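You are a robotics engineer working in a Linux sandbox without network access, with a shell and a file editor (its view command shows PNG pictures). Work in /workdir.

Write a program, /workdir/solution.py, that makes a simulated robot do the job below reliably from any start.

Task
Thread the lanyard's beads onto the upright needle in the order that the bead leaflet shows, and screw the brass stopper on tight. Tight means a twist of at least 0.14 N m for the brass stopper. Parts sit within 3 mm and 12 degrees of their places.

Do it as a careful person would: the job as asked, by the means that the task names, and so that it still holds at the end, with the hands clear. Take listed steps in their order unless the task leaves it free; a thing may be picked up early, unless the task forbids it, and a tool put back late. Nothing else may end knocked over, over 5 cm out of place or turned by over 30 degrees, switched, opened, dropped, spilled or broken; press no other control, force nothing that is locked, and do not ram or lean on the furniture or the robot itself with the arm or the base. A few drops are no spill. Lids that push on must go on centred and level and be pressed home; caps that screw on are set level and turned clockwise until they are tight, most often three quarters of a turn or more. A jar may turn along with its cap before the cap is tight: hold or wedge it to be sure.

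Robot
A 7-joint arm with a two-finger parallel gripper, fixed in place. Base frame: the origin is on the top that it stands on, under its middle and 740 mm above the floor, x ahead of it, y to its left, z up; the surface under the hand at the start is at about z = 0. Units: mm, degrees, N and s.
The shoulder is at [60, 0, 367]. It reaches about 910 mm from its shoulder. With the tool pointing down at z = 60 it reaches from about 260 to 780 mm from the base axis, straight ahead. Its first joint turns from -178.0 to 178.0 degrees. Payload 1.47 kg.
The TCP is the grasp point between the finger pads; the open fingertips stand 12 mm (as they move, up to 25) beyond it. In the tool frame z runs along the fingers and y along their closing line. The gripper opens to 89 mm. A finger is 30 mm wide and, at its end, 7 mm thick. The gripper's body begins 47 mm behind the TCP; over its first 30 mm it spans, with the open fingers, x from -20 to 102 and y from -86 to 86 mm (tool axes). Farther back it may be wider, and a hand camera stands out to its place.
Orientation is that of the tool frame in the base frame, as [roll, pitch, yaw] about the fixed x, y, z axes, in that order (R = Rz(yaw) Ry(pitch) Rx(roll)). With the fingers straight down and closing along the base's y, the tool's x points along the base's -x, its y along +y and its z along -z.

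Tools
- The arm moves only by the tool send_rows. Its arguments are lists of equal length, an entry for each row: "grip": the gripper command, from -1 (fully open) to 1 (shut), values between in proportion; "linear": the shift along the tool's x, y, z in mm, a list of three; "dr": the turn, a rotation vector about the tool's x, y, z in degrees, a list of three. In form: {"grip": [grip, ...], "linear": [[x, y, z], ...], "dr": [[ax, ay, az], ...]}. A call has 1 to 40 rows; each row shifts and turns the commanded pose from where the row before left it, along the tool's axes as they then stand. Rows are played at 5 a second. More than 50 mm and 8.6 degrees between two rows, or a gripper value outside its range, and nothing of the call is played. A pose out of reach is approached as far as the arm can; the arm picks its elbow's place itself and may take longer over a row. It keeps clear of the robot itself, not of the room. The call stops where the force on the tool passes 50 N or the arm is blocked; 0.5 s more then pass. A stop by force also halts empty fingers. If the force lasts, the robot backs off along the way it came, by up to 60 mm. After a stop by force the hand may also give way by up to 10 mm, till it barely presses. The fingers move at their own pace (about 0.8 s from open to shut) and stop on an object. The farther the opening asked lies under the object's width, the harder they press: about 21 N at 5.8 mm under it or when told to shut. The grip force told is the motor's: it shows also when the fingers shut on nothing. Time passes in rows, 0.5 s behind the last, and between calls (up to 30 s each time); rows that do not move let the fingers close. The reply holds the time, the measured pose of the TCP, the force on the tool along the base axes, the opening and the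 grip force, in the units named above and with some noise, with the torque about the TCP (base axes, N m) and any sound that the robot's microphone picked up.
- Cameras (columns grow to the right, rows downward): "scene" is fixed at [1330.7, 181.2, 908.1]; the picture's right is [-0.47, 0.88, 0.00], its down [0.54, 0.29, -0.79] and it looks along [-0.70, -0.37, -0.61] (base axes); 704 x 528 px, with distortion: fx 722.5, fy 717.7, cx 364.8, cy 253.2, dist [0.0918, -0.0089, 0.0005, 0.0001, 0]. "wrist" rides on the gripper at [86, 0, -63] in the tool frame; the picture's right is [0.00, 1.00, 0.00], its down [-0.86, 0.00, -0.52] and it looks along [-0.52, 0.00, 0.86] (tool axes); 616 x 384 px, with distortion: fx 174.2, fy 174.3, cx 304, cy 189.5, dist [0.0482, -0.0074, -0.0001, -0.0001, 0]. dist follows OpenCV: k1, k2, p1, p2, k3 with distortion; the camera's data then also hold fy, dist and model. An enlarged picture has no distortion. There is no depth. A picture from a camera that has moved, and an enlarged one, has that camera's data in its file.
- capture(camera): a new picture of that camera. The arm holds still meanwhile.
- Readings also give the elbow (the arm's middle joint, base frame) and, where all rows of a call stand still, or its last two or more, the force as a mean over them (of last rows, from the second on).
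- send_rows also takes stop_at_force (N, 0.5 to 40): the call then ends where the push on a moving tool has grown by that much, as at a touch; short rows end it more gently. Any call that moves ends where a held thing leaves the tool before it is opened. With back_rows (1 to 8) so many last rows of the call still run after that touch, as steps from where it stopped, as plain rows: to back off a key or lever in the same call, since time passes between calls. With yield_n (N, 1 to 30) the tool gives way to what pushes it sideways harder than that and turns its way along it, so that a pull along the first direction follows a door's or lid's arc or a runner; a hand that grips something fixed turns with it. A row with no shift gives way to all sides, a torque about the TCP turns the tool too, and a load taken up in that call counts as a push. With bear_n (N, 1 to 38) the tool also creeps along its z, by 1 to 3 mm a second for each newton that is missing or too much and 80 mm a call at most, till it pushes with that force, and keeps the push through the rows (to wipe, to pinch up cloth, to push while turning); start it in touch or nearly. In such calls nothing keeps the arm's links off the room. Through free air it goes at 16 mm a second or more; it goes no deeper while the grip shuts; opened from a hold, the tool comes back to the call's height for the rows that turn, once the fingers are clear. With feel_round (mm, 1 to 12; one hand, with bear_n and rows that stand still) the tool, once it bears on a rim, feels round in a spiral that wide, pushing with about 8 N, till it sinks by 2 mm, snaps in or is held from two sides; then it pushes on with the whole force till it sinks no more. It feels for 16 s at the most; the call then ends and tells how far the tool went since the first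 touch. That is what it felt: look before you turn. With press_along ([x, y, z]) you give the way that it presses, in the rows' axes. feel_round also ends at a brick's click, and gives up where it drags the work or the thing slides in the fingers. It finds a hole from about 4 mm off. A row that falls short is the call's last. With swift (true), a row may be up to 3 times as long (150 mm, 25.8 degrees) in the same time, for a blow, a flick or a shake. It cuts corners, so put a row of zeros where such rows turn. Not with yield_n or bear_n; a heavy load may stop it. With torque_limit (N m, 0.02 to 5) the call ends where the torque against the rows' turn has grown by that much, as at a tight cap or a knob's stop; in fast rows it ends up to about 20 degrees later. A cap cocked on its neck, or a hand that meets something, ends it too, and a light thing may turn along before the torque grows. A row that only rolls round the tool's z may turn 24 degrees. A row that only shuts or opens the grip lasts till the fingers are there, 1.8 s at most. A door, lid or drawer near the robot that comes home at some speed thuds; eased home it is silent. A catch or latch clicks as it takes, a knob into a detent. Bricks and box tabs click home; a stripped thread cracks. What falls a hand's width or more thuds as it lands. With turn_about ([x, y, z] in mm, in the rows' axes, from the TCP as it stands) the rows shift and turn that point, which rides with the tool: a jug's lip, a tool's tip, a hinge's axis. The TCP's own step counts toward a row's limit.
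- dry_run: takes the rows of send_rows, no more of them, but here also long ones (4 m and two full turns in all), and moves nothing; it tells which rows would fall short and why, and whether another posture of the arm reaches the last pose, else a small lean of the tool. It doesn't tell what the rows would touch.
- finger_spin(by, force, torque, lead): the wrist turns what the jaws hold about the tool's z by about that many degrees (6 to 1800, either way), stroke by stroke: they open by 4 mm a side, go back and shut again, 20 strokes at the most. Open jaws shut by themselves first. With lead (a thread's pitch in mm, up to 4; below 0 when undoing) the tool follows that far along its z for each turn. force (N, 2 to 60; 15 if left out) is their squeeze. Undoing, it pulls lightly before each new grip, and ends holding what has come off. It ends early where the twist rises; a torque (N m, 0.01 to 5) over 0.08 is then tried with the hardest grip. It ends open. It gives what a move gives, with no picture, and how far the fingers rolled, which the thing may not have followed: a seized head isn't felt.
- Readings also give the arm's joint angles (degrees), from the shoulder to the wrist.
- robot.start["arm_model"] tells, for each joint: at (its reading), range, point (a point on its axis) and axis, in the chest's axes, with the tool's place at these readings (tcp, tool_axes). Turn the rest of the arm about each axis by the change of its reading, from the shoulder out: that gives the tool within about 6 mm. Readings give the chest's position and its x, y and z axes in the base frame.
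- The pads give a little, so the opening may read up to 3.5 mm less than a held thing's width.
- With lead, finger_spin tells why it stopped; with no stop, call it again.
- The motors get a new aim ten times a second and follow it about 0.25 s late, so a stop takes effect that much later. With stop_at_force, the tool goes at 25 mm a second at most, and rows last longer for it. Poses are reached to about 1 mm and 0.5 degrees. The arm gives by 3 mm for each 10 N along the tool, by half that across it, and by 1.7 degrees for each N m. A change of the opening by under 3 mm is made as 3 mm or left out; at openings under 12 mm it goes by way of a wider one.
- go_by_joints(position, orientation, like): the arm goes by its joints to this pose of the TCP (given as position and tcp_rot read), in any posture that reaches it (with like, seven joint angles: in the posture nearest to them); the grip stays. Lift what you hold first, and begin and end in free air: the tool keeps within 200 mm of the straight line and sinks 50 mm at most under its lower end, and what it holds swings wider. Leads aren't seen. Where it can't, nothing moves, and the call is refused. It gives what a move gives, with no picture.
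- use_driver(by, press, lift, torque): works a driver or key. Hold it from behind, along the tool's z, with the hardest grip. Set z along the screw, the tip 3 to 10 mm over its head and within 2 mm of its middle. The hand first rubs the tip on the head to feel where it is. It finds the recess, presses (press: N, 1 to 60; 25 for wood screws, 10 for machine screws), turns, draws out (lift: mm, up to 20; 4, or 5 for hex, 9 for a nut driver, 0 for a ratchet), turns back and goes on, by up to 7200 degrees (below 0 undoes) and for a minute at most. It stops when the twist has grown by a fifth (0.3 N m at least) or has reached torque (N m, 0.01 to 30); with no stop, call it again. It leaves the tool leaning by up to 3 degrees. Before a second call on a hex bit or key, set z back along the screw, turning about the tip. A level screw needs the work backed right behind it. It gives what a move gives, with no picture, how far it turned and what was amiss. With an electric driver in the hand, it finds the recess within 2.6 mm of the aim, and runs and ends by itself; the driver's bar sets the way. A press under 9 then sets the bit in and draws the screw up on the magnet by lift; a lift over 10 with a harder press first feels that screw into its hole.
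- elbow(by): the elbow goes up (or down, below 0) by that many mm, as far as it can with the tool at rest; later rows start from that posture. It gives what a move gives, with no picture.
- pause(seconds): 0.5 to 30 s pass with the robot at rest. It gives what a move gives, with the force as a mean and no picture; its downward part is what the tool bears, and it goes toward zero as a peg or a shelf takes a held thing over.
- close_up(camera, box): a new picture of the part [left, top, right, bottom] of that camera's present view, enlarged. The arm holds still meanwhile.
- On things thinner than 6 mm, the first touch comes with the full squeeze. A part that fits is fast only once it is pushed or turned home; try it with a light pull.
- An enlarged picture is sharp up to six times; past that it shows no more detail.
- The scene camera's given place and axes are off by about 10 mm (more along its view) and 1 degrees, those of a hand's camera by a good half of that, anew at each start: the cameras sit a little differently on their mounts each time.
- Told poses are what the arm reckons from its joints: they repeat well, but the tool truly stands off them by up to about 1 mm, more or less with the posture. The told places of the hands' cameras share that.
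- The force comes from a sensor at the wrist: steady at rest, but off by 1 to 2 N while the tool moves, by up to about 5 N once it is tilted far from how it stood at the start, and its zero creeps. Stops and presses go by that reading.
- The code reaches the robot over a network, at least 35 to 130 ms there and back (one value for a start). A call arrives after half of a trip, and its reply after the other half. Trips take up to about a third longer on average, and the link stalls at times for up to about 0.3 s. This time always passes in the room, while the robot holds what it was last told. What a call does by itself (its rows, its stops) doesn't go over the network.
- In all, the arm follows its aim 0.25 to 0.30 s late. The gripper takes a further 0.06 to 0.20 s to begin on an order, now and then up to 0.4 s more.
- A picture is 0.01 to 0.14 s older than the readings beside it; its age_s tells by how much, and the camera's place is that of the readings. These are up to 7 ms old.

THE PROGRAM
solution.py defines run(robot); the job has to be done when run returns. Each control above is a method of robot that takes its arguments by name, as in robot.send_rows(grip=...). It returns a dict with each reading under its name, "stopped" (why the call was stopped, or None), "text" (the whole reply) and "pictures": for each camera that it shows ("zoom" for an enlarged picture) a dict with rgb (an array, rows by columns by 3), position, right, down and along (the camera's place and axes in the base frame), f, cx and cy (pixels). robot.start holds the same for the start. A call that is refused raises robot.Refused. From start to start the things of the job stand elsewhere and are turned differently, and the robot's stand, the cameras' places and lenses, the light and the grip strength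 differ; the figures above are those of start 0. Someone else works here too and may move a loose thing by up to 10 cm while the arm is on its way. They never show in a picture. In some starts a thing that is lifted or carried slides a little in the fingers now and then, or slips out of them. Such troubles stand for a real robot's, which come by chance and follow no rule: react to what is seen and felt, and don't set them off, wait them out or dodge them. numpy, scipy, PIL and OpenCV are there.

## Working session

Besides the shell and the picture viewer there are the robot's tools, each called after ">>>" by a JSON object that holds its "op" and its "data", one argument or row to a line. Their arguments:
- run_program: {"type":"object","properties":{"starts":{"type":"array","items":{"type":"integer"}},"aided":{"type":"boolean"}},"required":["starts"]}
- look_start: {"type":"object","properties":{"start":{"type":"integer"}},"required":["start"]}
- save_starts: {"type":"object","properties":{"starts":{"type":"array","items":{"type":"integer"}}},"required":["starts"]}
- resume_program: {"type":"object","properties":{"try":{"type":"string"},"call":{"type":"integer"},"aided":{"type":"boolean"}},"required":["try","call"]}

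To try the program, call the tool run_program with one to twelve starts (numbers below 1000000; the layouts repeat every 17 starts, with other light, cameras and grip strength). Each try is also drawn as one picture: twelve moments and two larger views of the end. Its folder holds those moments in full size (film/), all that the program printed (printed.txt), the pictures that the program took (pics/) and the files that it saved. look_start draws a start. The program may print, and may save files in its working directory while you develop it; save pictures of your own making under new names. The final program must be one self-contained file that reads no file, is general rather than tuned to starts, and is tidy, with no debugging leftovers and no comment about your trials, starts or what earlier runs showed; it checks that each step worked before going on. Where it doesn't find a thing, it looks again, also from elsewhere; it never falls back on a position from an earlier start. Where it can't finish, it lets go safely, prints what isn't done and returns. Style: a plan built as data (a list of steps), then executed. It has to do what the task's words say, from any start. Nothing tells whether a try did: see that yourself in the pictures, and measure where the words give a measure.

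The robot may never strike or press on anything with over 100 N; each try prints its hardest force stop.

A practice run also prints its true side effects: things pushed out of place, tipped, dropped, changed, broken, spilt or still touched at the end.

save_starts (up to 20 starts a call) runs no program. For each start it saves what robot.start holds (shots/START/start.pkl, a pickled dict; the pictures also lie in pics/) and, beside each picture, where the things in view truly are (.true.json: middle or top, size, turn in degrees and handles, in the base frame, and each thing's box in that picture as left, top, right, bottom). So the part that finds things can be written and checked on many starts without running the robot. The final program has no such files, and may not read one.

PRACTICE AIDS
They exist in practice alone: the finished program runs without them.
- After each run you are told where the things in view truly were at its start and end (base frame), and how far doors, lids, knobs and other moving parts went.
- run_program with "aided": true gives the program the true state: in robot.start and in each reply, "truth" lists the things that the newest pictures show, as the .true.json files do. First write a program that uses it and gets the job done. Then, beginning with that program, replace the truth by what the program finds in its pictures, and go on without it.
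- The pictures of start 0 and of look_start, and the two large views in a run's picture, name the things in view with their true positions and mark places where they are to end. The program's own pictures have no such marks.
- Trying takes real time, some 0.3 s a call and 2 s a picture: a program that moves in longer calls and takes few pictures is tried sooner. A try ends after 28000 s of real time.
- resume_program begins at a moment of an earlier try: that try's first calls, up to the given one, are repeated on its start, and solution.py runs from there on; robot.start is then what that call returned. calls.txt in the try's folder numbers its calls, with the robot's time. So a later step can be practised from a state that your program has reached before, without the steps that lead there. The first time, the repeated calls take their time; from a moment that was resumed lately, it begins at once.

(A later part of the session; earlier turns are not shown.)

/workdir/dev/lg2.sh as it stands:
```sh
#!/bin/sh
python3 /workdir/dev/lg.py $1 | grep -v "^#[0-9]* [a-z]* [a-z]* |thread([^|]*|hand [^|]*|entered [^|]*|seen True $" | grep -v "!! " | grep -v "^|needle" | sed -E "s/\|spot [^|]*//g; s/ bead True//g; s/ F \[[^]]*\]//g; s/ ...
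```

```bash
cd /workdir; sed -i 's/| cut -c1-/| grep -v "finger0.* r[0-9]* *\\(|seen True \\)\\?$" | grep -v "^#[0-9]* screw the" | sed -E "s\/\\|hand \\[[^|]*\\|entered [^|]*\\|seen True\/ OK\/; s\/\\|ex\\[([-0-9]*)[.0-9]* *([-0-9]*)[^]]*\\][^|]*\/|ex \\1,\\2 \/g" | cut -c1-/' dev/lg2.sh; dev/lg2.sh 019 | head -c 9000
```

```text
===== 019_start119
#174 set the brass stopper on the thread |thread(0,0,0,38) |hand [0.1 0.1] mis 0.13 |entered 5.5 [-0.1 0.1] p1 
    #199 441.1 finger0  [516.4, -324.8, 193.5] [179.5, 0.7, -155.7] w 32.4  the twist at the wrist rose to the torque asked for r866 |gap -1.69797243265333 
#206 Thes are threaded and the stopper is tight. 
#206 real 213 s, cpu 11 
===== 019_start122
#39 black disc |shift(0,10,-10.5,40) |ex 668,-255 |thread(0,0,0,40)  OK 
#100 yellow hex |shift(28,15,5.0,36) 
#102  yellow hex: it is no longer there |ex 718,-340 |shift(-21,6,7.0,36) |ex 668,-255 |thread(-3,0,0,36)  OK 
#155 green hex |shift(-59,-6,-10.0,41) |ex 453,-398 |thread(-21,0,0,36)  OK 
#233 set the brass stopper on the thread |shift(-20,48,-10.5,38) |ex 668,-256 |thread(0,0,0,38) |hand [-1.2 -0.2] mis 0.10 |entered 5.2 [-1.2 -0.6] p1 
    #279 598.7 finger0  [564.7, -325.4, 193.9] [180.0, 0.7, -137.6] w 31.5  the twist at the wrist rose to the torque asked for r858 |gap -1.8308357575205605 
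#286 Thes are threaded and the stopper is tight. 
#286 real 300 s, cpu 27 
===== 019_start123
#40 black disc |shift(10,22,-11.5,40) |ex 412,-557 |thread(0,0,0,40)  OK 
#101 yellow hex |thread(3,0,0,36) 
#109  yellow hex: the fingers did not close on it |ex 352,-496 |ex 399,-561 |thread(-83,0,0,36)  OK 
#193 black disc |shift(-10,60,-13.0,40) |ex 412,-556 |thread(0,0,0,40)  OK 
#229 set the brass stopper on the thread |thread(0,0,0,38) |hand [-0.2 0.1] mis 0.11 |entered 5.4 [-0.2 -0.2] p1 
    #254 564.1 finger0  [275.3, -594.1, 193.8] [179.7, 0.9, -155.7] w 31.5  the twist at the wrist rose to the torque asked for r856 |gap -2.0893003250324114 
#261 Thes are threaded and the stopper is tight. 
#261 real 271 s, cpu 21 
===== 019_start127
#70 blue barrel |shift(0,10,-7.5,34) 
#78  blue barrel: it slipped out of the fingers |ex 692,-187 |ex 649,-124 |erect(-51,-8,-5.5,40) 
#102 Traceback (most recent call last): 
#102  File "/workdir/dev/spy.py", line 53, in co 
#102  try: g0(step) 
#102  ~~^^^^^^ 
#102  File "/workdir/dev/sol.py", line 1817, in carry_out 
#102  step.action(*step.arguments) 
#102  ~~~~~~~~~~~^^^^^^^^^^^^^^^^^ 
#102  File "/workdir/dev/sol.py", line 1711, in mount 
#102  part = self.fetch(item, search) 
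#102  File "/workdir/dev/sol.py", line 1697, in fetch 
#102  self.relay(grasp, fit) 
#102  ~~~~~~~~~~^^^^^^^^^^^^ 
#102  File "/workdir/dev/sol.py", line 1606, in relay 
#102  self.put_down(min(grasp.lean + fit.tilt, STEEPEST_LEAN), 0.0) 
#102  ~~~~~~~~~~~~~^^^^^^^^^^^^^^^^^^^^^^^^^^^^^^^^^^^^^^^^^^^^^^^^ 
#102  File "/workdir/dev/sol.py", line 1593, in put_down 
#102  self.travel(pose.shifted(25 * UP)) 
#102  ~~~~~~~~~~~^^^^^^^^^^^^^^^^^^^^^^^ 
#102  File "/workdir/dev/sol.py", line 1275, in travel 
#102  arm.unfold_to(goal.raised_to(SURVEY_HEIGHT)) 
#102  ~~~~~~~~~~~~~^^^^^^^^^^^^^^^^^^^^^^^^^^^^^^^ 
#102  File "/workdir/dev/sol.py", line 254, in unfold_to 
#102  self.reading = self.robot.go_by_joints(position=goal.position.tolist(), orientation=orientation.tolist(), 
#102  ~~~~~~~~~~~~~~~~~~~~~~~^^^^^^^^^^^^^^^^^^^^^^^^^^^^^^^^^^^^^^^^^^^^^^^^^^^^^^^^^^^^^^^^^^^ 
#102  like=[float(angle) for angle in goal.elbow_up_joints()]) 
#102  ^^^^^^^^^^^^^^^^^^^^^^^^^^^^^^^^^^^^^^^^^^^^^^^^^^^^^^^^ 
#102  File "/workdir/dev/spy.py", line 11, in call 
#102  s.n+=1; r=f(**kw) 
#102  ~^^^^^^ 
#102  return self._answer() 
#102  ~~~~~~~~~~~~^^ 
#102  raise Refused(got["refused"]) 
#102 Refused: it found no way there; nothing moved 
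#102 Stopped: it found no way there; nothing moved. Not done: blue barrel; yellow hex; red round; green hex; orange barrel; blue round; black disc; set the brass stopper on the thread; screw the brass stopper tight 
#102 set down what is in the hand 
#111 real 89 s, cpu 14 
===== 019_start130
#57 orange round |thread(-20,0,0,37) |hand [-0.3 -0.4] mis 0.09  OK 
#107 red round |thread(0,0,0,37) |hand [-1.4 -0.2] mis 0.09  OK 
#158 blue round |thread(0,0,0,37) 
#160  blue round: it is no longer there |ex 292,144 |thread(30,0,0,37)  OK 
#198 set the brass stopper on the thread |thread(0,0,0,38) |hand [-0.6 -0.5] mis 0.11 |entered 5.5 [-0.7 -0.2] p1 
    #223 502.2 finger0  [522.8, 134.4, 193.8] [179.8, 0.0, 50.6] w 33.6  the twist at the wrist rose to the torque asked for r915 |gap -1.3937888820118758 
#230 Thes are threaded and the stopper is tight. 
#230 real 253 s, cpu 14 
===== 019_start132
#99 red round |shift(0,10,-8.5,37) |ex 365,585 |thread(0,0,0,37)  OK 
#130 green hex |thread(3,0,0,36) 
#132  green hex: it is no longer there |ex 290,352 |shift(-50,0,10.0,36) |ex 212,368 |thread(1,0,0,36)  OK 
#170 orange barrel |shift(0,0,10.0,34) |ex 313,609 |thread(0,0,0,34)  OK 
#231 set the brass stopper on the thread |shift(-39,-10,-10.0,38) |ex 415,506 |thread(0,0,0,38) |hand [-0.5 -0.1] mis 0.11 |entered 4.8 [-0.7 0.1] p1 
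    #272 590.8 finger0  [324.9, 414.8, 193.3] [179.2, -0.5, 38.8] w 33.5  the twist at the wrist rose to the torque asked for r935 |gap -1.6560453604353427 
#279 Thes are threaded and the stopper is tight. 
#279 real 286 s, cpu 25 
===== 019_start133
#39 black disc |shift(-59,-6,-10.0,40) |ex 406,-360 |thread(0,0,0,40)  OK 
#115 red round |shift(0,10,-8.5,37) |ex 694,-183 |thread(0,0,0,37)  OK 
#207 set the brass stopper on the thread |thread(0,0,0,38) |hand [-0.3 0.3] mis 0.10 |entered 5.3 [-0.5 -0.4] p1 
    #232 523.5 finger0  [564.7, -274.7, 193.7] [-179.9, 0.0, -113.7] w 31.6  the twist at the wrist rose to the torque asked for r874 |gap -2.399465202944981 
#239 Thes are threaded and the stopper is tight. 
#239 real 256 s, cpu 17 
===== 019_start135
#163 black disc |thread(0,0,0,40) 
    #171 269.7 send_r24  [453.7, -290.5, 225.6] [180.0, -0.2, -47.9] w 0.0   18: the held thing left the tool
#171  black disc: it slipped out of the fingers |ex 498,-298 |thread(-40,0,0,40) |hand [-1.1 0.4] mis 0.05  OK 
#198 set the brass stopper on the thread |thread(10,0,0,38) |hand [-0.6 0.1] mis 0.14 |entered 5.3 [-0.9 0. ] p1 
    #223 493.9 finger0  [365.3, -274.9, 192.8] [-179.2, -0.6, -15.1] w 31.7  the twist at the wrist rose to the torque asked for r910 |gap -1.3683105353576934 
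#230 Thes are threaded and the stopper is tight. 
#230 real 248 s, cpu 14 
```

```bash
cd /workdir; wc -l src/*.py; cat src/a_base.py
```

```text
  256 src/a_base.py
  191 src/b_view.py
  127 src/c_find.py
  296 src/d_shape.py
  115 src/e_leaflet.py
  255 src/f_plan.py
  603 src/g_job.py
 1843 total
"""Thread the lanyard's beads on the needle as the leaflet shows, then screw the stopper tight.

Lengths are mm, angles degrees and forces N, in the base frame unless a name says otherwise.
"""
from copy import copy
from dataclasses import dataclass, replace
from functools import cached_property
from itertools import chain, product

import cv2
import numpy as np
from scipy.ndimage import gaussian_filter1d, maximum_filter1d
from scipy.optimize import least_squares, linear_sum_assignment
from scipy.spatial.transform import Rotation

UP = np.array([0.0, 0.0, 1.0])

# The arm and its hand.
SHOULDER = np.array([60.0, 0.0, 367.0])
UPPER_ARM, FOREARM = 297.7, 351.2
WRIST_BACK, WRIST_ASIDE = 247.0, 76.0
LINK_RADIUS, FOREARM_BULGE = 50.0, 60.0
FULL_OPENING = 88.8
FINGER_TIP, FINGER_HALF_WIDTH = 25.7, 15.5
MAX_SPIN, MOST_KNOCKS = 160.0, 4
SHARPEST_ZOOM = 6.0
CLEAR_OF_HAND = 0.72
MOUNT_DOUBT = np.array([4.0, 4.0, 8.0, 0.6, 0.6, 0.6])

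# The needle, its block and the leaflet.
NEEDLE_TOP, NEEDLE_RADIUS = 174.3, 2.0
BLOCK_HALF, BLOCK_TOP = np.array([35.0, 30.0]), 20.0
TABS_HALF, TABS_TOP = np.array([58.0, 13.0]), 7.0
BOARD_WIDTH, BOARD_HEIGHT, BOARD_LEAN, BOARD_DEPTH = 420.0, 297.0, 27.0, 193.0

TIGHTENING_TORQUE, THREAD_PITCH = 0.2, 0.7
LOW_HEIGHT, TRAVEL_HEIGHT, SURVEY_HEIGHT = 85.0, 226.0, 370.0


class Failure(Exception):
    """The job cannot be carried on."""


class Mishap(Failure):
    """A try went wrong, and another one may be made."""


class Dropped(Mishap):
    """The held part has left the fingers."""


# ---------------------------------------------------------------- geometry

def unit(vectors):
    vectors = np.asarray(vectors, float)
    return vectors / np.linalg.norm(vectors, axis=-1, keepdims=True)


def heading(angle):
    return np.array([np.cos(np.radians(angle)), np.sin(np.radians(angle)), 0.0])


def bearing(vector):
    return np.degrees(np.arctan2(vector[1], vector[0]))


def wrap(angle, period=360.0):
    return (angle + period / 2) % period - period / 2


def turn(axis, angle):
    return Rotation.from_rotvec(np.asarray(axis, float) * angle, degrees=True).as_matrix()


def at_height(point, z):
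    return np.array([point[0], point[1], z], float)


def apart(a, b):
    """Distance along the table."""
    return float(np.hypot(a[0] - b[0], a[1] - b[1]))


@dataclass(frozen=True)
class Pose:
    """A TCP pose with the closing line level.

    yaw is the bearing of the hand's camera side; lean swings the fingertips toward that side.
    """
    position: np.ndarray
    yaw: float
    lean: float = 0.0

    @property
    def rotation(self):
        return turn(UP, self.yaw) @ np.diag([1.0, -1.0, -1.0]) @ turn((0, 1, 0), self.lean)

    @property
    def spin(self):
        """The yaw counted from the arm's own direction, which is about the last joint's angle."""
        return wrap(self.yaw - bearing(self.position - SHOULDER))

    def shifted(self, shift):
        return replace(self, position=self.position + shift)

    def raised_to(self, z):
        return replace(self, position=at_height(self.position, z))

    def wrist_points(self):
        """The middles of the hand's link, the wrist and the elbow, or None when out of reach."""
        along = self.rotation[:, 2]
        hand = self.position - WRIST_BACK * along
        outward = unit(at_height(hand - SHOULDER, 0.0))
        aside = unit(np.cross(np.cross(UP, outward), along))
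        wrist = hand + WRIST_ASIDE * aside
        span = np.linalg.norm(wrist - SHOULDER)
        if not 165 < span < UPPER_ARM + FOREARM - 8 or abs(self.spin) > MAX_SPIN:
            return None
        line = (wrist - SHOULDER) / span
        foot = (span ** 2 + UPPER_ARM ** 2 - FOREARM ** 2) / (2 * span)
        elbow = SHOULDER + foot * line + np.sqrt(UPPER_ARM ** 2 - foot ** 2) * unit(UP - line * line[2])
        forearm = unit(wrist - elbow)
        folded = forearm @ aside > 0 and forearm @ along < 0.1
        return None if folded else np.array([hand, wrist, elbow])

    def elbow_up_joints(self):
        """Joint angles of the plain posture with the arm in one upright plane."""
        _, wrist, elbow = self.wrist_points()
        upper = np.degrees(np.arccos(unit(elbow - SHOULDER)[2]))
        upper *= np.sign((elbow - SHOULDER)[:2] @ (wrist - SHOULDER)[:2])
        fore = np.degrees(np.arccos(unit(wrist - elbow)[2]))
        second, fourth = upper - 10.2, fore - upper + 22.9
        return [bearing(self.position - SHOULDER), second, 0.0, fourth, 0.0,
                180.0 - self.lean - second - fourth, -self.spin]


def radial_pose(position, spin=0.0, lean=0.0):
    return Pose(np.asarray(position, float), bearing(position - SHOULDER) + spin, lean)


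def within_reach(point, z, nearest=300.0, farthest=635.0):
    """The nearest place at that height over which the hand can stand upright."""
    outward = at_height(point - SHOULDER, 0.0)
    return at_height(SHOULDER + unit(outward) * np.clip(np.linalg.norm(outward), nearest, farthest), z)


# ---------------------------------------------------------------- the arm

class Arm:
    """Moves the robot between poses and keeps its newest reading."""

    def __init__(self, robot):
        self.robot = robot
        self.reading = robot.start
        self.grip = -1.0
        self.holding = False
        self.knocks = 0

    @property
    def position(self):
        return np.array(self.reading["position"], float)

    @property
    def rotation(self):
        return Rotation.from_euler("xyz", self.reading["tcp_rot"], degrees=True).as_matrix()

    @property
    def pose(self):
        side, line, along = self.rotation.T
        return Pose(self.position, bearing(line) + 90.0, np.degrees(np.arctan2(side[2], -along[2])))

    @property
    def opening(self):
        return self.reading["gripper_width"]

    def play(self, poses, rest=0, **options):
        """Passes through the poses, one a row. Returns why the arm stopped, or None."""
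        position, rotation = self.position, self.rotation
        linear, dr = [], []
        for pose in poses:
            linear.append((rotation.T @ (pose.position - position)).tolist())
            dr.append(Rotation.from_matrix(rotation.T @ pose.rotation).as_rotvec(degrees=True).tolist())
            position, rotation = pose.position, pose.rotation
        still = [[0.0, 0.0, 0.0]] * rest
        return self.send(linear + still, dr + still, **options)

    def send(self, linear, dr, **options):
        for first in range(0, len(linear), 40):
            rows = slice(first, first + 40)
            self.reading = self.robot.send_rows(grip=[self.grip] * len(linear[rows]),
                                                linear=linear[rows], dr=dr[rows], **options)
            stopped = self.reading["stopped"]
            if self.holding and (self.opening < 10 or "left the tool" in (stopped or "")):
                raise Dropped("it slipped out of the fingers")
            if stopped and (not options or "blocked" in stopped or "its limit" in stopped):
                self.knocks += 1
                raise (Mishap if self.knocks < MOST_KNOCKS else Failure)(f"the arm was {stopped}")
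            if stopped:
                return stopped
        return None

    def way_to(self, goal, start=None, step=40.0):
        """Poses on the straight line to the goal, turning the way that the last joint allows."""
        start = start or self.pose
        swing = wrap(bearing(goal.position - SHOULDER) - bearing(start.position - SHOULDER))
        yaw, lean = swing + goal.spin - start.spin, goal.lean - start.lean
        shift = goal.position - start.position
        count = int(max(1, np.ceil(np.linalg.norm(shift) / step), np.ceil(np.hypot(yaw, lean) / 7.5)))
        return [Pose(start.position + shift * t, start.yaw + yaw * t, start.lean + lean * t)
                for t in np.arange(1, count + 1) / count]

    def move(self, goal, step=40.0, rest=0, **options):
        return self.play(self.way_to(goal, step=step), rest, **options)

    def pass_through(self, corners, step, rest=0):
        """Goes from corner to corner, with a row's halt at each so that none is cut."""
        start, poses = self.pose, []
        for corner in corners:
            way = self.way_to(corner, start, step)
            if len(way) > 1 or np.linalg.norm(corner.position - start.position) > 2 or corner is corners[-1]:
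                poses += poses[-1:] + way
                start = corner
        self.play(poses, rest)

    def nudge(self, shift, step=40.0, rest=0, **options):
        """Shifts the commanded pose without turning it."""
        count = int(max(1, np.ceil(np.linalg.norm(shift) / step)))
        row, zero = (self.rotation.T @ shift / count).tolist(), [0.0, 0.0, 0.0]
        return self.send([row] * count + [zero] * rest, [zero] * (count + rest), **options)

    def set_opening(self, width, wait=True):
        self.grip = float(np.clip(1 - 2 * width / FULL_OPENING, -1, 1))
        if wait:
            self.nudge(np.zeros(3), rest=2)

    def close(self):
        self.set_opening(0.0)

    def spin(self, by):
        """Screws on what is between the fingers and rolls the open hand back. Returns whether it turned hard."""
        yaw, joint = self.pose.yaw, self.reading["joint angles"][-1]
        self.reading = self.robot.finger_spin(by=by, force=20, torque=TIGHTENING_TORQUE, lead=THREAD_PITCH)
        tight = "torque" in (self.reading["stopped"] or "")
        self.set_opening(max(self.opening + 4, 36.0))
        rolled = self.reading["joint angles"][-1] - joint
        rolled += wrap(yaw - self.pose.yaw - rolled)
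        count = 1 + int(abs(rolled) / 20)
        self.send([[0.0, 0.0, 0.0]] * count, [[0.0, 0.0, -rolled / count]] * count)
        return tight

    def unfold_to(self, goal):
        """Goes by the joints into the plain elbow-up posture."""
        orientation = Rotation.from_matrix(goal.rotation).as_euler("xyz", degrees=True)
        self.reading = self.robot.go_by_joints(position=goal.position.tolist(), orientation=orientation.tolist(),
                                               like=[float(angle) for angle in goal.elbow_up_joints()])
```

```bash
cd /workdir; cat src/g_job.py
```

```text
# ---------------------------------------------------------------- the job

SURVEY_STATIONS = ((-70.0, 120.0, 90.0), (60.0, 100.0, 0.0), (60.0, -100.0, 0.0), (-70.0, -120.0, -90.0))
NEEDLE_STATIONS = ((((-100, 0), (100, 0), (0, 70), (0, -70)), 0), (((-50, -60), (50, 60)), 20), (((-130, 0), (130, 0)), -20))
ENTRY_OFFSETS = ((0.0, 0.0), (-1.5, 0.0), (0.0, 1.5), (0.0, -1.5), (1.3, 0.0), (-1.5, 1.8), (-1.5, -1.8))
HOVER, HELD_DEPTH, OUTWARD_GIVE = 45.0, 19.0, 0.7
TOUCH_FORCE, PUSH_FORCE = 3.0, 4.5
ATTEMPTS, RELAYS = 14, 6


@dataclass
class Search:
    """Where a part is to be looked for first, and the grasps that have been tried on it."""
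    near: np.ndarray
    tried: list


class Job:
    def __init__(self, robot):
        self.robot, self.arm = robot, Arm(robot)
        self.camera = HandCamera(self.arm)
        self.wood = self.bench = self.hold = self.needle_yaw = None
        self.landmarks, self.order, self.table_heights = [], [], []

    # ------------------------------------------------------------ moving about

    def travel(self, goal, rest=0):
        """Goes to a pose over the lowest way that is clear, or from high above if the wrist will be low there."""
        arm, without = self.arm, self.hold and self.hold.part
        obstacles = self.bench.obstacles(without)
        if goal.lean > 25 and goal.position[2] < LOW_HEIGHT:
            arm.move(arm.pose.raised_to(SURVEY_HEIGHT), step=25.0)
            arm.unfold_to(goal.raised_to(SURVEY_HEIGHT))
        for height in (LOW_HEIGHT, TRAVEL_HEIGHT, SURVEY_HEIGHT):
            start, end = (pose.raised_to(max(pose.position[2], height)) for pose in (arm.pose, goal))
            crossing = arm.way_to(end, start, step=15.0)
            known = height == SURVEY_HEIGHT or all(self.bench.behind_leaflet_foot(pose.position) < 20 for pose in crossing)
            if known and all(self.bench.clearance(pose, arm.opening, obstacles) > 10 for pose in crossing):
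                break
        arm.pass_through([start, end, goal], 25.0 if self.hold else 40.0, rest)

    def view_from(self, points, rate, places):
        """Goes to the best rated pose over those places from which the points can be seen."""
        obstacles, now = self.bench.obstacles(), self.arm.pose
        poses = [radial_pose(place, spin, lean) for place in places for spin in range(-135, 136, 15)
                 for lean in (0, 15, 30) if lean * abs(spin) < 1400]
        poses = [pose for pose in poses if self.camera.sees(pose, points).all()]
        for pose in sorted(poses, key=lambda pose: rate(self.camera.placed(pose).origin) + pose.lean / 60
                           + apart(pose.position, now.position) / 800 + abs(pose.spin - now.spin) / 300):
            if self.bench.behind_leaflet_foot(pose.position) < -30 and self.bench.clearance(pose, FULL_OPENING, obstacles) > 15:
                self.travel(pose, rest=1)
                return
        raise Mishap("there is no place to look from")

    def look_at(self, point, earlier=()):
        """A close-up of something on the table, from another side than the earlier views."""
        def rate(eye):
            toward = unit(eye - point)
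            nearest = max([toward @ unit(view.origin - point) for view in earlier], default=0.0)
            return abs(np.degrees(np.arccos(toward[2])) - 32) / 20 + 6 * max(0, nearest - 0.68) + 3 * self.bench.hides(eye, point)

        self.view_from(point[None], rate, point * [1, 1, 0] + lattice([-270, -270, TRAVEL_HEIGHT], [270, 270, TRAVEL_HEIGHT], 60.0))
        return self.camera.around(point, 30.0)

    def look_down(self, place, spin):
        """Two pictures that together show the table around a place."""
        pose = radial_pose(within_reach(place, SURVEY_HEIGHT), spin)
        if self.bench:
            self.travel(pose, rest=1)
        else:
            self.arm.move(pose, rest=1)
        return [self.camera.part(np.array([column, 0.29]) * self.camera.size, 2.0) for column in (0.31, 0.68)]

    def stations_around(self, place, spread=1.0):
        outward = bearing(place - SHOULDER)
        return [(place + spread * (out * heading(outward) + left * heading(outward + 90)), spin)
                for out, left, spin in SURVEY_STATIONS]

    # ------------------------------------------------------------ getting to know the table

    def first_sight_of_block(self):
        """Where the needle's block roughly is."""
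        pictures, facing = self.robot.start["pictures"], bearing(self.arm.position - SHOULDER)
        for swing in (0, 45, -45, 90, -90, None):
            for view in (View(pictures["scene"]), View(pictures["wrist"])):
                found = find_block(view, table_colour([view]))
                if found:
                    yield found[0]
            if swing is not None:
                self.arm.unfold_to(radial_pose(at_height(SHOULDER + 330 * heading(facing + swing), SURVEY_HEIGHT + 50)))
                pictures = {name: self.robot.capture(camera=name)["pictures"][name] for name in ("scene", "wrist")}

    def survey(self):
        for guess in self.first_sight_of_block():
            self.arm.unfold_to(radial_pose(within_reach(guess, SURVEY_HEIGHT + 40)))
            views = [view for station in self.stations_around(guess) for view in self.look_down(*station)]
            self.wood = table_colour(views)
            sightings = [sighting for view in views for sighting in sight_parts(view, self.wood)]
            self.landmarks = [(group, 8.0, 2.0, 0.6) for group in grouped(sightings, 28.0) if len(group) > 1]
            if len(self.landmarks) < 4:
                continue
            calibrate(self.camera.mount, self.landmarks)
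            blocks = [block for block in (find_block(view, self.wood) for view in views) if block]
            if len(blocks) < 2:
                continue
            middle, yaws = np.median([block[0] for block in blocks], axis=0), np.array([block[1] for block in blocks])
            board = find_board(views, self.wood, middle)
            if board:
                self.bench = Bench(middle, yaws[0] + np.median(wrap(yaws - yaws[0], 180)), board, views, self.wood)
                self.note(sightings)
                return
        raise Failure("the needle and the leaflet were not found")

    def note(self, sightings):
        """Adds the things sighted to the loose parts, unless they are known or are no parts."""
        bench = self.bench
        for group in sorted(grouped(sightings, 14.0), key=lambda group: (group[0].family == "black", -len(group))):
            place, family = middle_of(group), group[0].family
            drawn = -5 < bench.behind_leaflet_foot(place) and all(bench.hides(one.view.origin, place) for one in group)
            metal = family == "black" and not bench.over_block(place, BLOCK_HALF) and bench.over_block(place, TABS_HALF, 4.0)
            threaded = any(np.linalg.norm(np.cross(one.view.rays(one.pixel)[0], at_height(bench.needle, z) - one.view.origin)) < 9
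                           for one in group for z in np.arange(BLOCK_TOP, bench.stack_top, 5.0))
            if not (drawn or metal or threaded or any(apart(part.place, place) < 14 for part in bench.parts)):
                bench.parts.append(Part(family, place))

    def measure_needle(self):
        """Finds the needle's tip from several sides, which also settles the camera's mount.

        The last look has the tip where a held part will be, so that the camera errs alike on both.
        """
        bench, views = self.bench, []
        tip = at_height(bench.needle, NEEDLE_TOP - NEEDLE_RADIUS)

        def cluttered(pose):
            eye = self.camera.placed(pose).origin
            behind = [eye + (point - eye) * eye[2] / (eye[2] - point[2])
                      for point in (tip, pose.raised_to(TRAVEL_HEIGHT).position - HELD_DEPTH * UP)]
            return round(sum(1 - bench.bare_share(place, 40) + sum(apart(part.place, place) < 40 for part in bench.parts)
                             for place in behind), 1)

        def look(spin, aside, z):
            poses = [radial_pose(at_height(tip, z), spin + change) for change in (0, 15, -15, 30, -30)]
            self.travel(min((pose.shifted(aside * pose.rotation[:, 1]) for pose in poses), key=cluttered), rest=2)
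            views.append(self.camera.around(tip, 14.0))

        def sight(within):
            return [Sighting("tip", find_needle_tip(view, tip, within), view) for view in views]

        for stations, last_spin in NEEDLE_STATIONS:
            for spin, aside in stations:
                look(spin, aside, TRAVEL_HEIGHT)
            tip = calibrate(self.camera.mount, self.landmarks + [(sight(9.0), tip[2], 0.5, 0.15)])[-1]
            look(last_spin, 0, tip[2] + HELD_DEPTH)
            seen = sight(2.0)
            tip = calibrate(self.camera.mount, self.landmarks + [(seen, NEEDLE_TOP - NEEDLE_RADIUS, 0.5, 0.15)])[-1]
            places = np.array([one.view.on_plane(one.pixel, tip[2])[0] for one in seen])
            agree = np.linalg.norm(places - tip, axis=1) < 0.6
            if agree[-1] and agree.sum() >= 4:
                bench.needle, self.needle_yaw = at_height(places[-1], 0.0), self.arm.pose.yaw
                return
            tip = at_height(bench.needle, NEEDLE_TOP - NEEDLE_RADIUS)
        raise Failure("the needle's tip was not found")

    def read_badges(self, slant):
        """What the beads on the leaflet look like, in their order; None for those that cannot be read."""
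        board = self.bench.board
        badges = np.array([badge_points(board, panel) for panel in BEAD_PANELS])
        normal = unit(np.cross(board.points(0, 1) - board.points(0, 0), board.points(1, 0) - board.points(0, 0)))

        def rate(eye):
            return -4000 * ((eye - badges) @ normal / ((eye - badges) ** 2).sum(1)).min()

        places = lattice([-240, slant - 40, SURVEY_HEIGHT], [-60, slant + 40, SURVEY_HEIGHT], 40.0)
        self.view_from(board.points(*lattice([60, 10], [410, 130], 400.0).T), rate, board.foot + places @ turn(UP, board.back).T)
        likenesses = {}
        for columns in ((0, 1, 2), (3, 4)):
            panels = [panel for panel in BEAD_PANELS if panel % PANELS_IN_A_ROW in columns]
            corners = [badge_points(board, panel, *lattice([-22, -22], [22, 22], 44.0).T) for panel in panels]
            view = self.camera.around(np.concatenate(corners), 0.0)
            likenesses.update({panel: read_badge(view, board, panel) for panel in panels})
        return [likenesses[panel] for panel in BEAD_PANELS]

    def size_up(self, part):
        """What an upright part looks like, and its pose for each shape; None if nothing is there."""
        def rate(eye):
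            return max(0, np.degrees(np.arccos(unit(eye - part.place)[2])) - 30) / 8 + 3 * self.bench.hides(eye, part.place)

        pose = self.arm.pose
        if not self.camera.sees(pose, part.place, 25.0) or rate(self.camera.placed(pose).origin) > 0.9:
            self.view_from(part.place + lattice([-40, -40, 0], [40, 40, 0], 80.0), rate,
                           part.place * [1, 1, 0] + lattice([-240, -240, 300], [240, 240, 300], 80.0))
        outline = outline_near(self.camera.around(part.place, 25.0), part.family, part.place, 15.0, self.wood)
        if outline is None:
            return None
        guess = outline.view.on_plane(outline.middle, 8.0)[0]
        fits = {shape: fit_upright(shape, [outline], guess, resting_on(0.0)) for shape in (*BEADS, STOPPER)}
        return Likeness(colour_within(outline, self.wood), {shape: fit.misfit for shape, fit in fits.items()}), fits

    def take_stock(self):
        """Reads the leaflet and finds a part for each of its pictures."""
        bench, sized = self.bench, {}
        for slant, spread in ((0, 0.0), (50, 1.4), (-50, 0.6), (0, 1.8)):
            if spread:
                for station in self.stations_around(bench.needle, spread):
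                    self.glance(*station)
            wanted = self.read_badges(slant) + [Likeness("yellow", {STOPPER: 0.1})]
            waiting = list(bench.parts)
            while waiting:
                part = min(waiting, key=lambda part: apart(part.place, self.camera.placed(self.arm.pose).origin))
                waiting.remove(part)
                sized[part] = self.size_up(part)
            bench.parts = [part for part in bench.parts if sized[part]]
            pairs = all(wanted) and pair_up(wanted, [sized[part][0] for part in bench.parts])
            if pairs:
                for index, item in pairs:
                    part = bench.parts[index]
                    part.item, part.fit = item, sized[part][1][item.shape]
                    part.place = part.fit.centre
                self.order = [item for _, item in pairs[:-1]]
                return
        raise Failure("the parts on the table could not be matched with the leaflet")

    def glance(self, place, spin=0.0):
        """Looks down on a place, keeping in front of the leaflet, and notes the parts around it."""
        too_far = max(0.0, self.bench.behind_leaflet_foot(place) + 40)
        views = self.look_down(place - too_far * heading(self.bench.board.back), spin)
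        self.note([sighting for view in views for sighting in sight_parts(view, self.wood)])

    # ------------------------------------------------------------ finding a part

    def examine(self, part, item):
        """Looks at a part from several sides to learn its pose. Forgets it if it is not there."""
        bench, views, seen, fit = self.bench, [], [], None
        shapes = {other.shape for other in (*self.order, BRASS_STOPPER) if other.family == part.family}
        while len(views) < 4 and (len(seen) < 2 or len(seen) < 3 and fit.tilt > 0):
            views.append(self.look_at(part.place, views))
            outline = outline_near(views[-1], part.family, part.place, 22.0, self.wood)
            if outline is None and not seen:
                break
            if outline:
                seen.append(outline)
                part.place = outline.view.on_plane(outline.middle, part.place[2])[0]
            if len(seen) > 1:
                guess = crossing_point(seen)
                fit = min((fit_any_way(shape, seen, guess, resting_on(bench.ground_at(guess))) for shape in shapes),
                          key=lambda fit: fit.score)
        if fit is None or fit.misfit > 0.45:
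            bench.forget(part)
            return
        colours = [colour_within(outline, self.wood) for outline in seen]
        part.item, part.fit, part.place = Item(max(colours, key=colours.count), fit.shape), fit, fit.centre

    def searches(self, near):
        """Takes one look after another, ever farther from a place, and notes the parts that each shows."""
        needle = self.bench.needle
        stations = [(near, 0.0), *self.stations_around(needle), None, *self.stations_around(needle, 2.2), None]
        for station in stations:
            if station:
                self.glance(*station)
            else:
                self.note(self.sight_from_afar())
< truncated lines 264-278 >
...     parts = [part for part in self.bench.parts
                     if part.item == item or part.item is None and part.family == item.family]
            return sorted(parts, key=lambda part: (part.item is None, apart(part.place, near)))

        for _ in chain([None], self.searches(near)):
            while candidates():
                part = candidates()[0]
                if part.fit:
                    return part
                self.examine(part, item)
        raise Failure(f"the {item} was not found")

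    # ------------------------------------------------------------ handling a part

    def touch_down(self, pose, slack):
        """Sinks straight to a pose until something is touched. Returns how far above the pose that was."""
        arm = self.arm
        if not arm.move(pose.shifted(slack * UP), step=5.0, stop_at_force=TOUCH_FORCE + 1):
            arm.move(pose.shifted(-6 * UP), step=1.2, stop_at_force=TOUCH_FORCE)
        return arm.position[2] - pose.position[2]

    def confirm(self, part):
        """A part's pose after a last look from close by."""
        old, part.fit = part.fit, None
        view, ground = self.camera.around(old.centre, 24.0), resting_on(self.bench.ground_at(old.centre))
        frames = old.frame @ frames_from(range(-8, 9, 2), [0], [0])
        patch = outline_near(view, part.family, old.centre, 20.0, self.wood)
        for outline, tolerance in ((patch, 0.3), (outline_about(view, old.shape, old.frame, old.centre), 0.25)):
            fit = outline and best_fit(old.shape, [outline], frames, old.centre, ground)
            if fit and fit.misfit < tolerance and apart(fit.centre, old.centre) < 5:
                part.place = fit.centre
                return fit
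        if patch is None:
            self.bench.forget(part)
            raise Mishap("it is no longer there")
        raise Mishap("it is not where it was")

    def pick(self, part, grasp):
        """Takes a part, and returns how it lay."""
        arm, old = self.arm, part.fit
        arm.set_opening(grasp.opening, wait=False)
        self.travel(grasp.pose_at(old).shifted(HOVER * UP), rest=1)
        fit = self.confirm(part)
        if fit.shape.has_flats and fit.tilt == 0:
            grasp = replace(grasp, yaw=grasp.yaw + wrap(bearing(fit.frame[:, 0]) - bearing(old.frame[:, 0])))
        pose = grasp.pose_at(fit)
        closing = (FINGER_TIP - finger_tip(grasp.opening)) * np.cos(np.radians(grasp.lean))
        arm.move(pose.shifted((HOVER - 10) * UP))
        table = self.touch_down(pose.shifted(-(FINGER_LIFT + closing) * UP), 4.0)
        if table > 3.5:
            raise Mishap("a finger came down on something")
        self.table_heights.append(table)
        arm.move(pose.shifted(table * UP), rest=1)
        arm.close()
        width = fit.shape.reach(fit.frame, pose.rotation[:, 1]) * 2
        if not min(width, fit.shape.width) - 3.5 < arm.opening < width + 2:
            arm.set_opening(grasp.opening)
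            raise Mishap("the fingers did not close on it")
        centre = (fit.centre + (table - np.median(self.table_heights)) * UP - arm.position) @ arm.rotation
        self.hold = Hold(part, fit.shape, centre * [1, 0, 1], arm.rotation.T @ fit.frame)
        arm.holding = True
        return fit

    def let_go(self):
        self.arm.holding = False
        self.arm.set_opening(max(self.arm.opening, self.hold.shape.width) + 13)
        self.hold = None

    def put_down(self, lean, spin):
        """Sets the held part on a free spot, or on another one if the table is not felt there."""
        arm, hold, spoilt = self.arm, self.hold, []
        for _ in range(3):
            pose = choose_spot(self.bench, hold, lean, spin, arm.position, spoilt)
            if pose is None:
                raise Failure("there is no free spot on the table")
            self.travel(pose.shifted(25 * UP))
            if -4.5 < self.touch_down(pose.shifted(np.median(self.table_heights) * UP), 5.0) < 8:
                break
            spoilt.append(hold.centre_at(pose))
        arm.nudge(0.5 * UP)
        hold.part.place, hold.part.fit = at_height(hold.centre_at(arm.pose), 8.0), None
        self.let_go()
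        if lean > 45:
            self.travel(replace(pose, lean=20.0).raised_to(TRAVEL_HEIGHT))

    def relay(self, grasp, fit):
        """Sets the held part down where, and so that, it can be taken better."""
        if grasp.purpose == "erect":
            self.put_down(min(grasp.lean + fit.tilt, STEEPEST_LEAN), 0.0)
        else:
            lying = wrap(grasp.yaw - bearing(fit.axis)) if 0 < fit.tilt < 150 and grasp.lean == 0 else 0.0
            self.put_down(grasp.lean, float(np.clip(lying, -120, 120)))

    def measure_hold(self, pose):
        """The way from the TCP to the held part's middle, seen against another background if need be."""
        arm, hold = self.arm, self.hold
        for aside in (0.0, 80.0):
            self.travel(pose.shifted(aside * pose.rotation[:, 1]), rest=1)
            expected, frame = hold.centre_at(arm.pose), arm.rotation @ hold.frame
            outline = outline_about(self.camera.around(expected, 20.0), hold.shape, frame, expected, 0.66 * arm.opening)
            fit = outline and fit_in_hand(hold.shape, outline, expected, frame, arm.rotation[:, 1])
            if fit and fit.misfit < 0.25 and fit.tilt == 0 and np.linalg.norm(fit.centre - expected) < 2.0:
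                return fit.centre - arm.position
        raise Mishap("it has shifted in the fingers")

    def bring_over_needle(self):
        """Carries the held part over the needle, with any flats in line with the block.

        Returns the pose in which the part's underside is centred on the tip.
        """
        hold, bench, yaw = self.hold, self.bench, self.needle_yaw
        if hold.shape.has_flats:
            flat = bearing(Pose(bench.needle, yaw).rotation @ hold.frame[:, 0])
            yaw += wrap(bench.block_yaw - flat, 60.0)
        above = Pose(at_height(bench.needle, TRAVEL_HEIGHT), yaw)
        to_part = self.measure_hold(above)
        if apart(self.arm.position, above.position) > 5:
            self.travel(above)
        return above.raised_to(NEEDLE_TOP + hold.shape.half_height).shifted(-to_part)

    def sink_to(self, z, step):
        """Goes down to a height in gentle pushes, for as long as each push gains some way."""
        arm = self.arm
        for _ in range(6):
            before = arm.position[2]
            if before < z + 1 or not arm.nudge((z - before) * UP, step, stop_at_force=PUSH_FORCE) \
                    or arm.position[2] > before - 0.5:
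                break

    def enter(self, depth):
        """Lowers the held part so deep onto the needle, aiming a little aside each time that it does not go on.

        Returns the TCP's height at which the part's underside is level with the tip.
        """
        arm = self.arm
        for offset in ENTRY_OFFSETS:
            level = self.bring_over_needle()
            aim = level.rotation[:, :2] @ offset - OUTWARD_GIVE * heading(bearing(level.position - SHOULDER))
            arm.move(level.shifted(aim + 3 * UP), step=12.0, rest=1)
            self.sink_to(level.position[2] - depth, 1.5)
            if arm.position[2] < level.position[2] - depth + 2:
                return level.position[2]
        raise Mishap("it did not go onto the needle")

    def on_needle(self, item):
        """Whether the item is seen as the top of the stack."""
        bench = self.bench
        centre = at_height(bench.needle, bench.stack_top + item.shape.half_height)
        for change in (0, 70, -70):
            pose = Pose(at_height(bench.needle, TRAVEL_HEIGHT), self.needle_yaw + change)
            self.travel(pose.shifted(max(0.0, 0.7 * (TRAVEL_HEIGHT + 63 - centre[2]) - 86) * pose.rotation[:, 0]), rest=1)
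            if seen_on_needle(self.camera.around(centre, 24.0), item, centre, self.wood):
                return True
        return False

    def slide_on(self):
        """Leads the held bead down the needle, as far as the stack and the palm allow, and lets it go."""
        level = self.enter(9.0)
        self.sink_to(max(level - (NEEDLE_TOP - self.bench.stack_top) + 4, NEEDLE_TOP - 34), 5.0)
        self.let_go()

    def start_thread(self):
        """Sets the held stopper on the needle and gives it its first turn."""
        self.enter(5.5)
        self.arm.nudge(-5 * UP, step=1.0, stop_at_force=TOUCH_FORCE)
        self.hold, self.arm.holding = None, False
        self.arm.spin(360)

    def fetch(self, item, search):
        """Gets the item into the fingers, upright and ready for the needle, by way of the table if need be."""
        for _ in range(RELAYS):
            part = self.locate(item, search.near)
            grasp = choose_grasp(self.bench, part, search.tried)
            if grasp is None:
                raise Failure(f"there is no room to take the {item}")
            search.tried.append(grasp)
            fit = self.pick(part, grasp)
            if grasp.purpose == "thread":
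                return part
            self.relay(grasp, fit)
            search.near, search.tried = part.place, []
        raise Mishap("it does not come to stand upright")

    def mount(self, item, put_on):
        """Gets the item onto the needle, starting over whenever something goes wrong on the way."""
        bench = self.bench
        search, upset, left_on_needle = Search(bench.needle, []), False, False
        for _ in range(ATTEMPTS):
            try:
                if upset:
                    self.recover()
                    upset = False
                if not left_on_needle:
                    part = self.fetch(item, search)
                    put_on()
                    bench.forget(part)
                    left_on_needle = True
                if self.on_needle(item):
                    bench.stack_top += 2 * item.shape.half_height
                    return
                left_on_needle = False
                raise Mishap("it is not on the needle")
            except Mishap as mishap:
                print(f"  {item}: {mishap}")
                search.near, upset = self.arm.position, True
                left_on_needle |= isinstance(mishap, Dropped) and apart(search.near, bench.needle) < 8
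        raise Failure(f"the {item} could not be put on")

    def stopper_gap(self):
        """How far the stopper stands above the top bead, or None where it cannot be made out."""
        seat = at_height(self.bench.needle, self.bench.stack_top - STOPPER.half_height)
        for change in (0, 60, -60):
            self.travel(Pose(at_height(seat, TRAVEL_HEIGHT), self.needle_yaw + change), rest=1)
            outline = outline_near(self.camera.around(seat, 24.0), BRASS_STOPPER.family, seat, 12.0, self.wood)
            fit = outline and fit_upright(STOPPER, [outline], seat, standing_over(seat))
            if fit and fit.misfit < 0.5:
                return fit.centre[2] - seat[2]
        return None

    def tighten(self):
        """Turns the stopper until it takes the torque and sits on the top bead."""
        arm, bench = self.arm, self.bench
        underside = bench.stack_top - 2 * STOPPER.half_height
        for _ in range(6):
            arm.set_opening(STOPPER.width + 14)
            self.travel(Pose(at_height(bench.needle, underside + FINGER_TIP + 5.5), self.needle_yaw), rest=1)
            if not arm.spin(1080):
                continue
            gap = self.stopper_gap()
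            if gap is not None and gap < 0.5:
                return
            print("  the stopper turns hard but is not seen to be seated")
        raise Failure("the stopper did not come tight")

    def empty_hand(self):
        """Frees the needle if the fingers have shut on it, and sets down anything else that is in the hand."""
        arm = self.arm
        on_needle = apart(arm.position, self.bench.needle) < 20 and arm.position[2] < NEEDLE_TOP + FINGER_TIP + 2
        if self.hold and on_needle and arm.opening < 10:
            self.let_go()
        for _ in range(2):
            arm.holding = False
            if self.hold and arm.opening > 1.5:
                try:
                    self.put_down(0.0, 0.0)
                except Mishap as mishap:
                    print(f"  {mishap}")

    def recover(self):
        """Empties the hand after a mishap and looks at the table around where it happened."""
        bench, place = self.bench, self.arm.position
        self.empty_hand()
        if self.hold is None:
            self.glance(place)
            return
        lost = self.hold.part
        bench.forget(lost)
        known = list(bench.parts)
        self.glance(self.arm.position)
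        if any(part.family == lost.family and part not in known for part in bench.parts):
            self.hold = None
        else:
            self.put_down(0.0, 0.0)

    def withdraw(self):
        """Leaves the hand open and high above the table."""
        arm = self.arm
        if arm.grip > 0:
            arm.holding = False
            arm.set_opening(40.0)
        arm.move(arm.pose.raised_to(max(arm.position[2], 300.0)))
        arm.set_opening(FULL_OPENING)


# ---------------------------------------------------------------- the plan

@dataclass(frozen=True)
class Step:
    text: str
    action: object
    arguments: tuple = ()


def preparation(job):
    return [Step("find the needle, the leaflet and the loose parts", job.survey),
            Step("measure the needle's tip", job.measure_needle),
            Step("read the leaflet and match the parts with it", job.take_stock)]


def assembly(job):
    return [*(Step(f"thread the {item}", job.mount, (item, job.slide_on)) for item in job.order),
            Step("set the brass stopper on the thread", job.mount, (BRASS_STOPPER, job.start_thread)),
            Step("screw the brass stopper tight", job.tighten)]


def carry_out(step):
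    """Does a step, and once more if something goes wrong that may not do so again."""
    print(step.text)
    try:
        step.action(*step.arguments)
    except Mishap as mishap:
        print(f"  {mishap}")
        step.action(*step.arguments)


def execute(plan):
    """Carries out the steps in their order. Returns whether all of them were done."""
    for index, step in enumerate(plan):
        try:
            carry_out(step)
        except Exception as error:
            print(f"Stopped: {error}. Not done: " + "; ".join(left.text for left in plan[index:]))
            return False
    return True


def run(robot):
    job = Job(robot)
    done = execute(preparation(job))
    if not done:
        print("No bead is threaded and the stopper is not on.")
    done = done and execute(assembly(job))
    if job.hold:
        execute([Step("set down what is in the hand", job.empty_hand)])
    if execute([Step("take the hand clear", job.withdraw)]) and done:
        print("The beads are threaded and the stopper is tight.")
```

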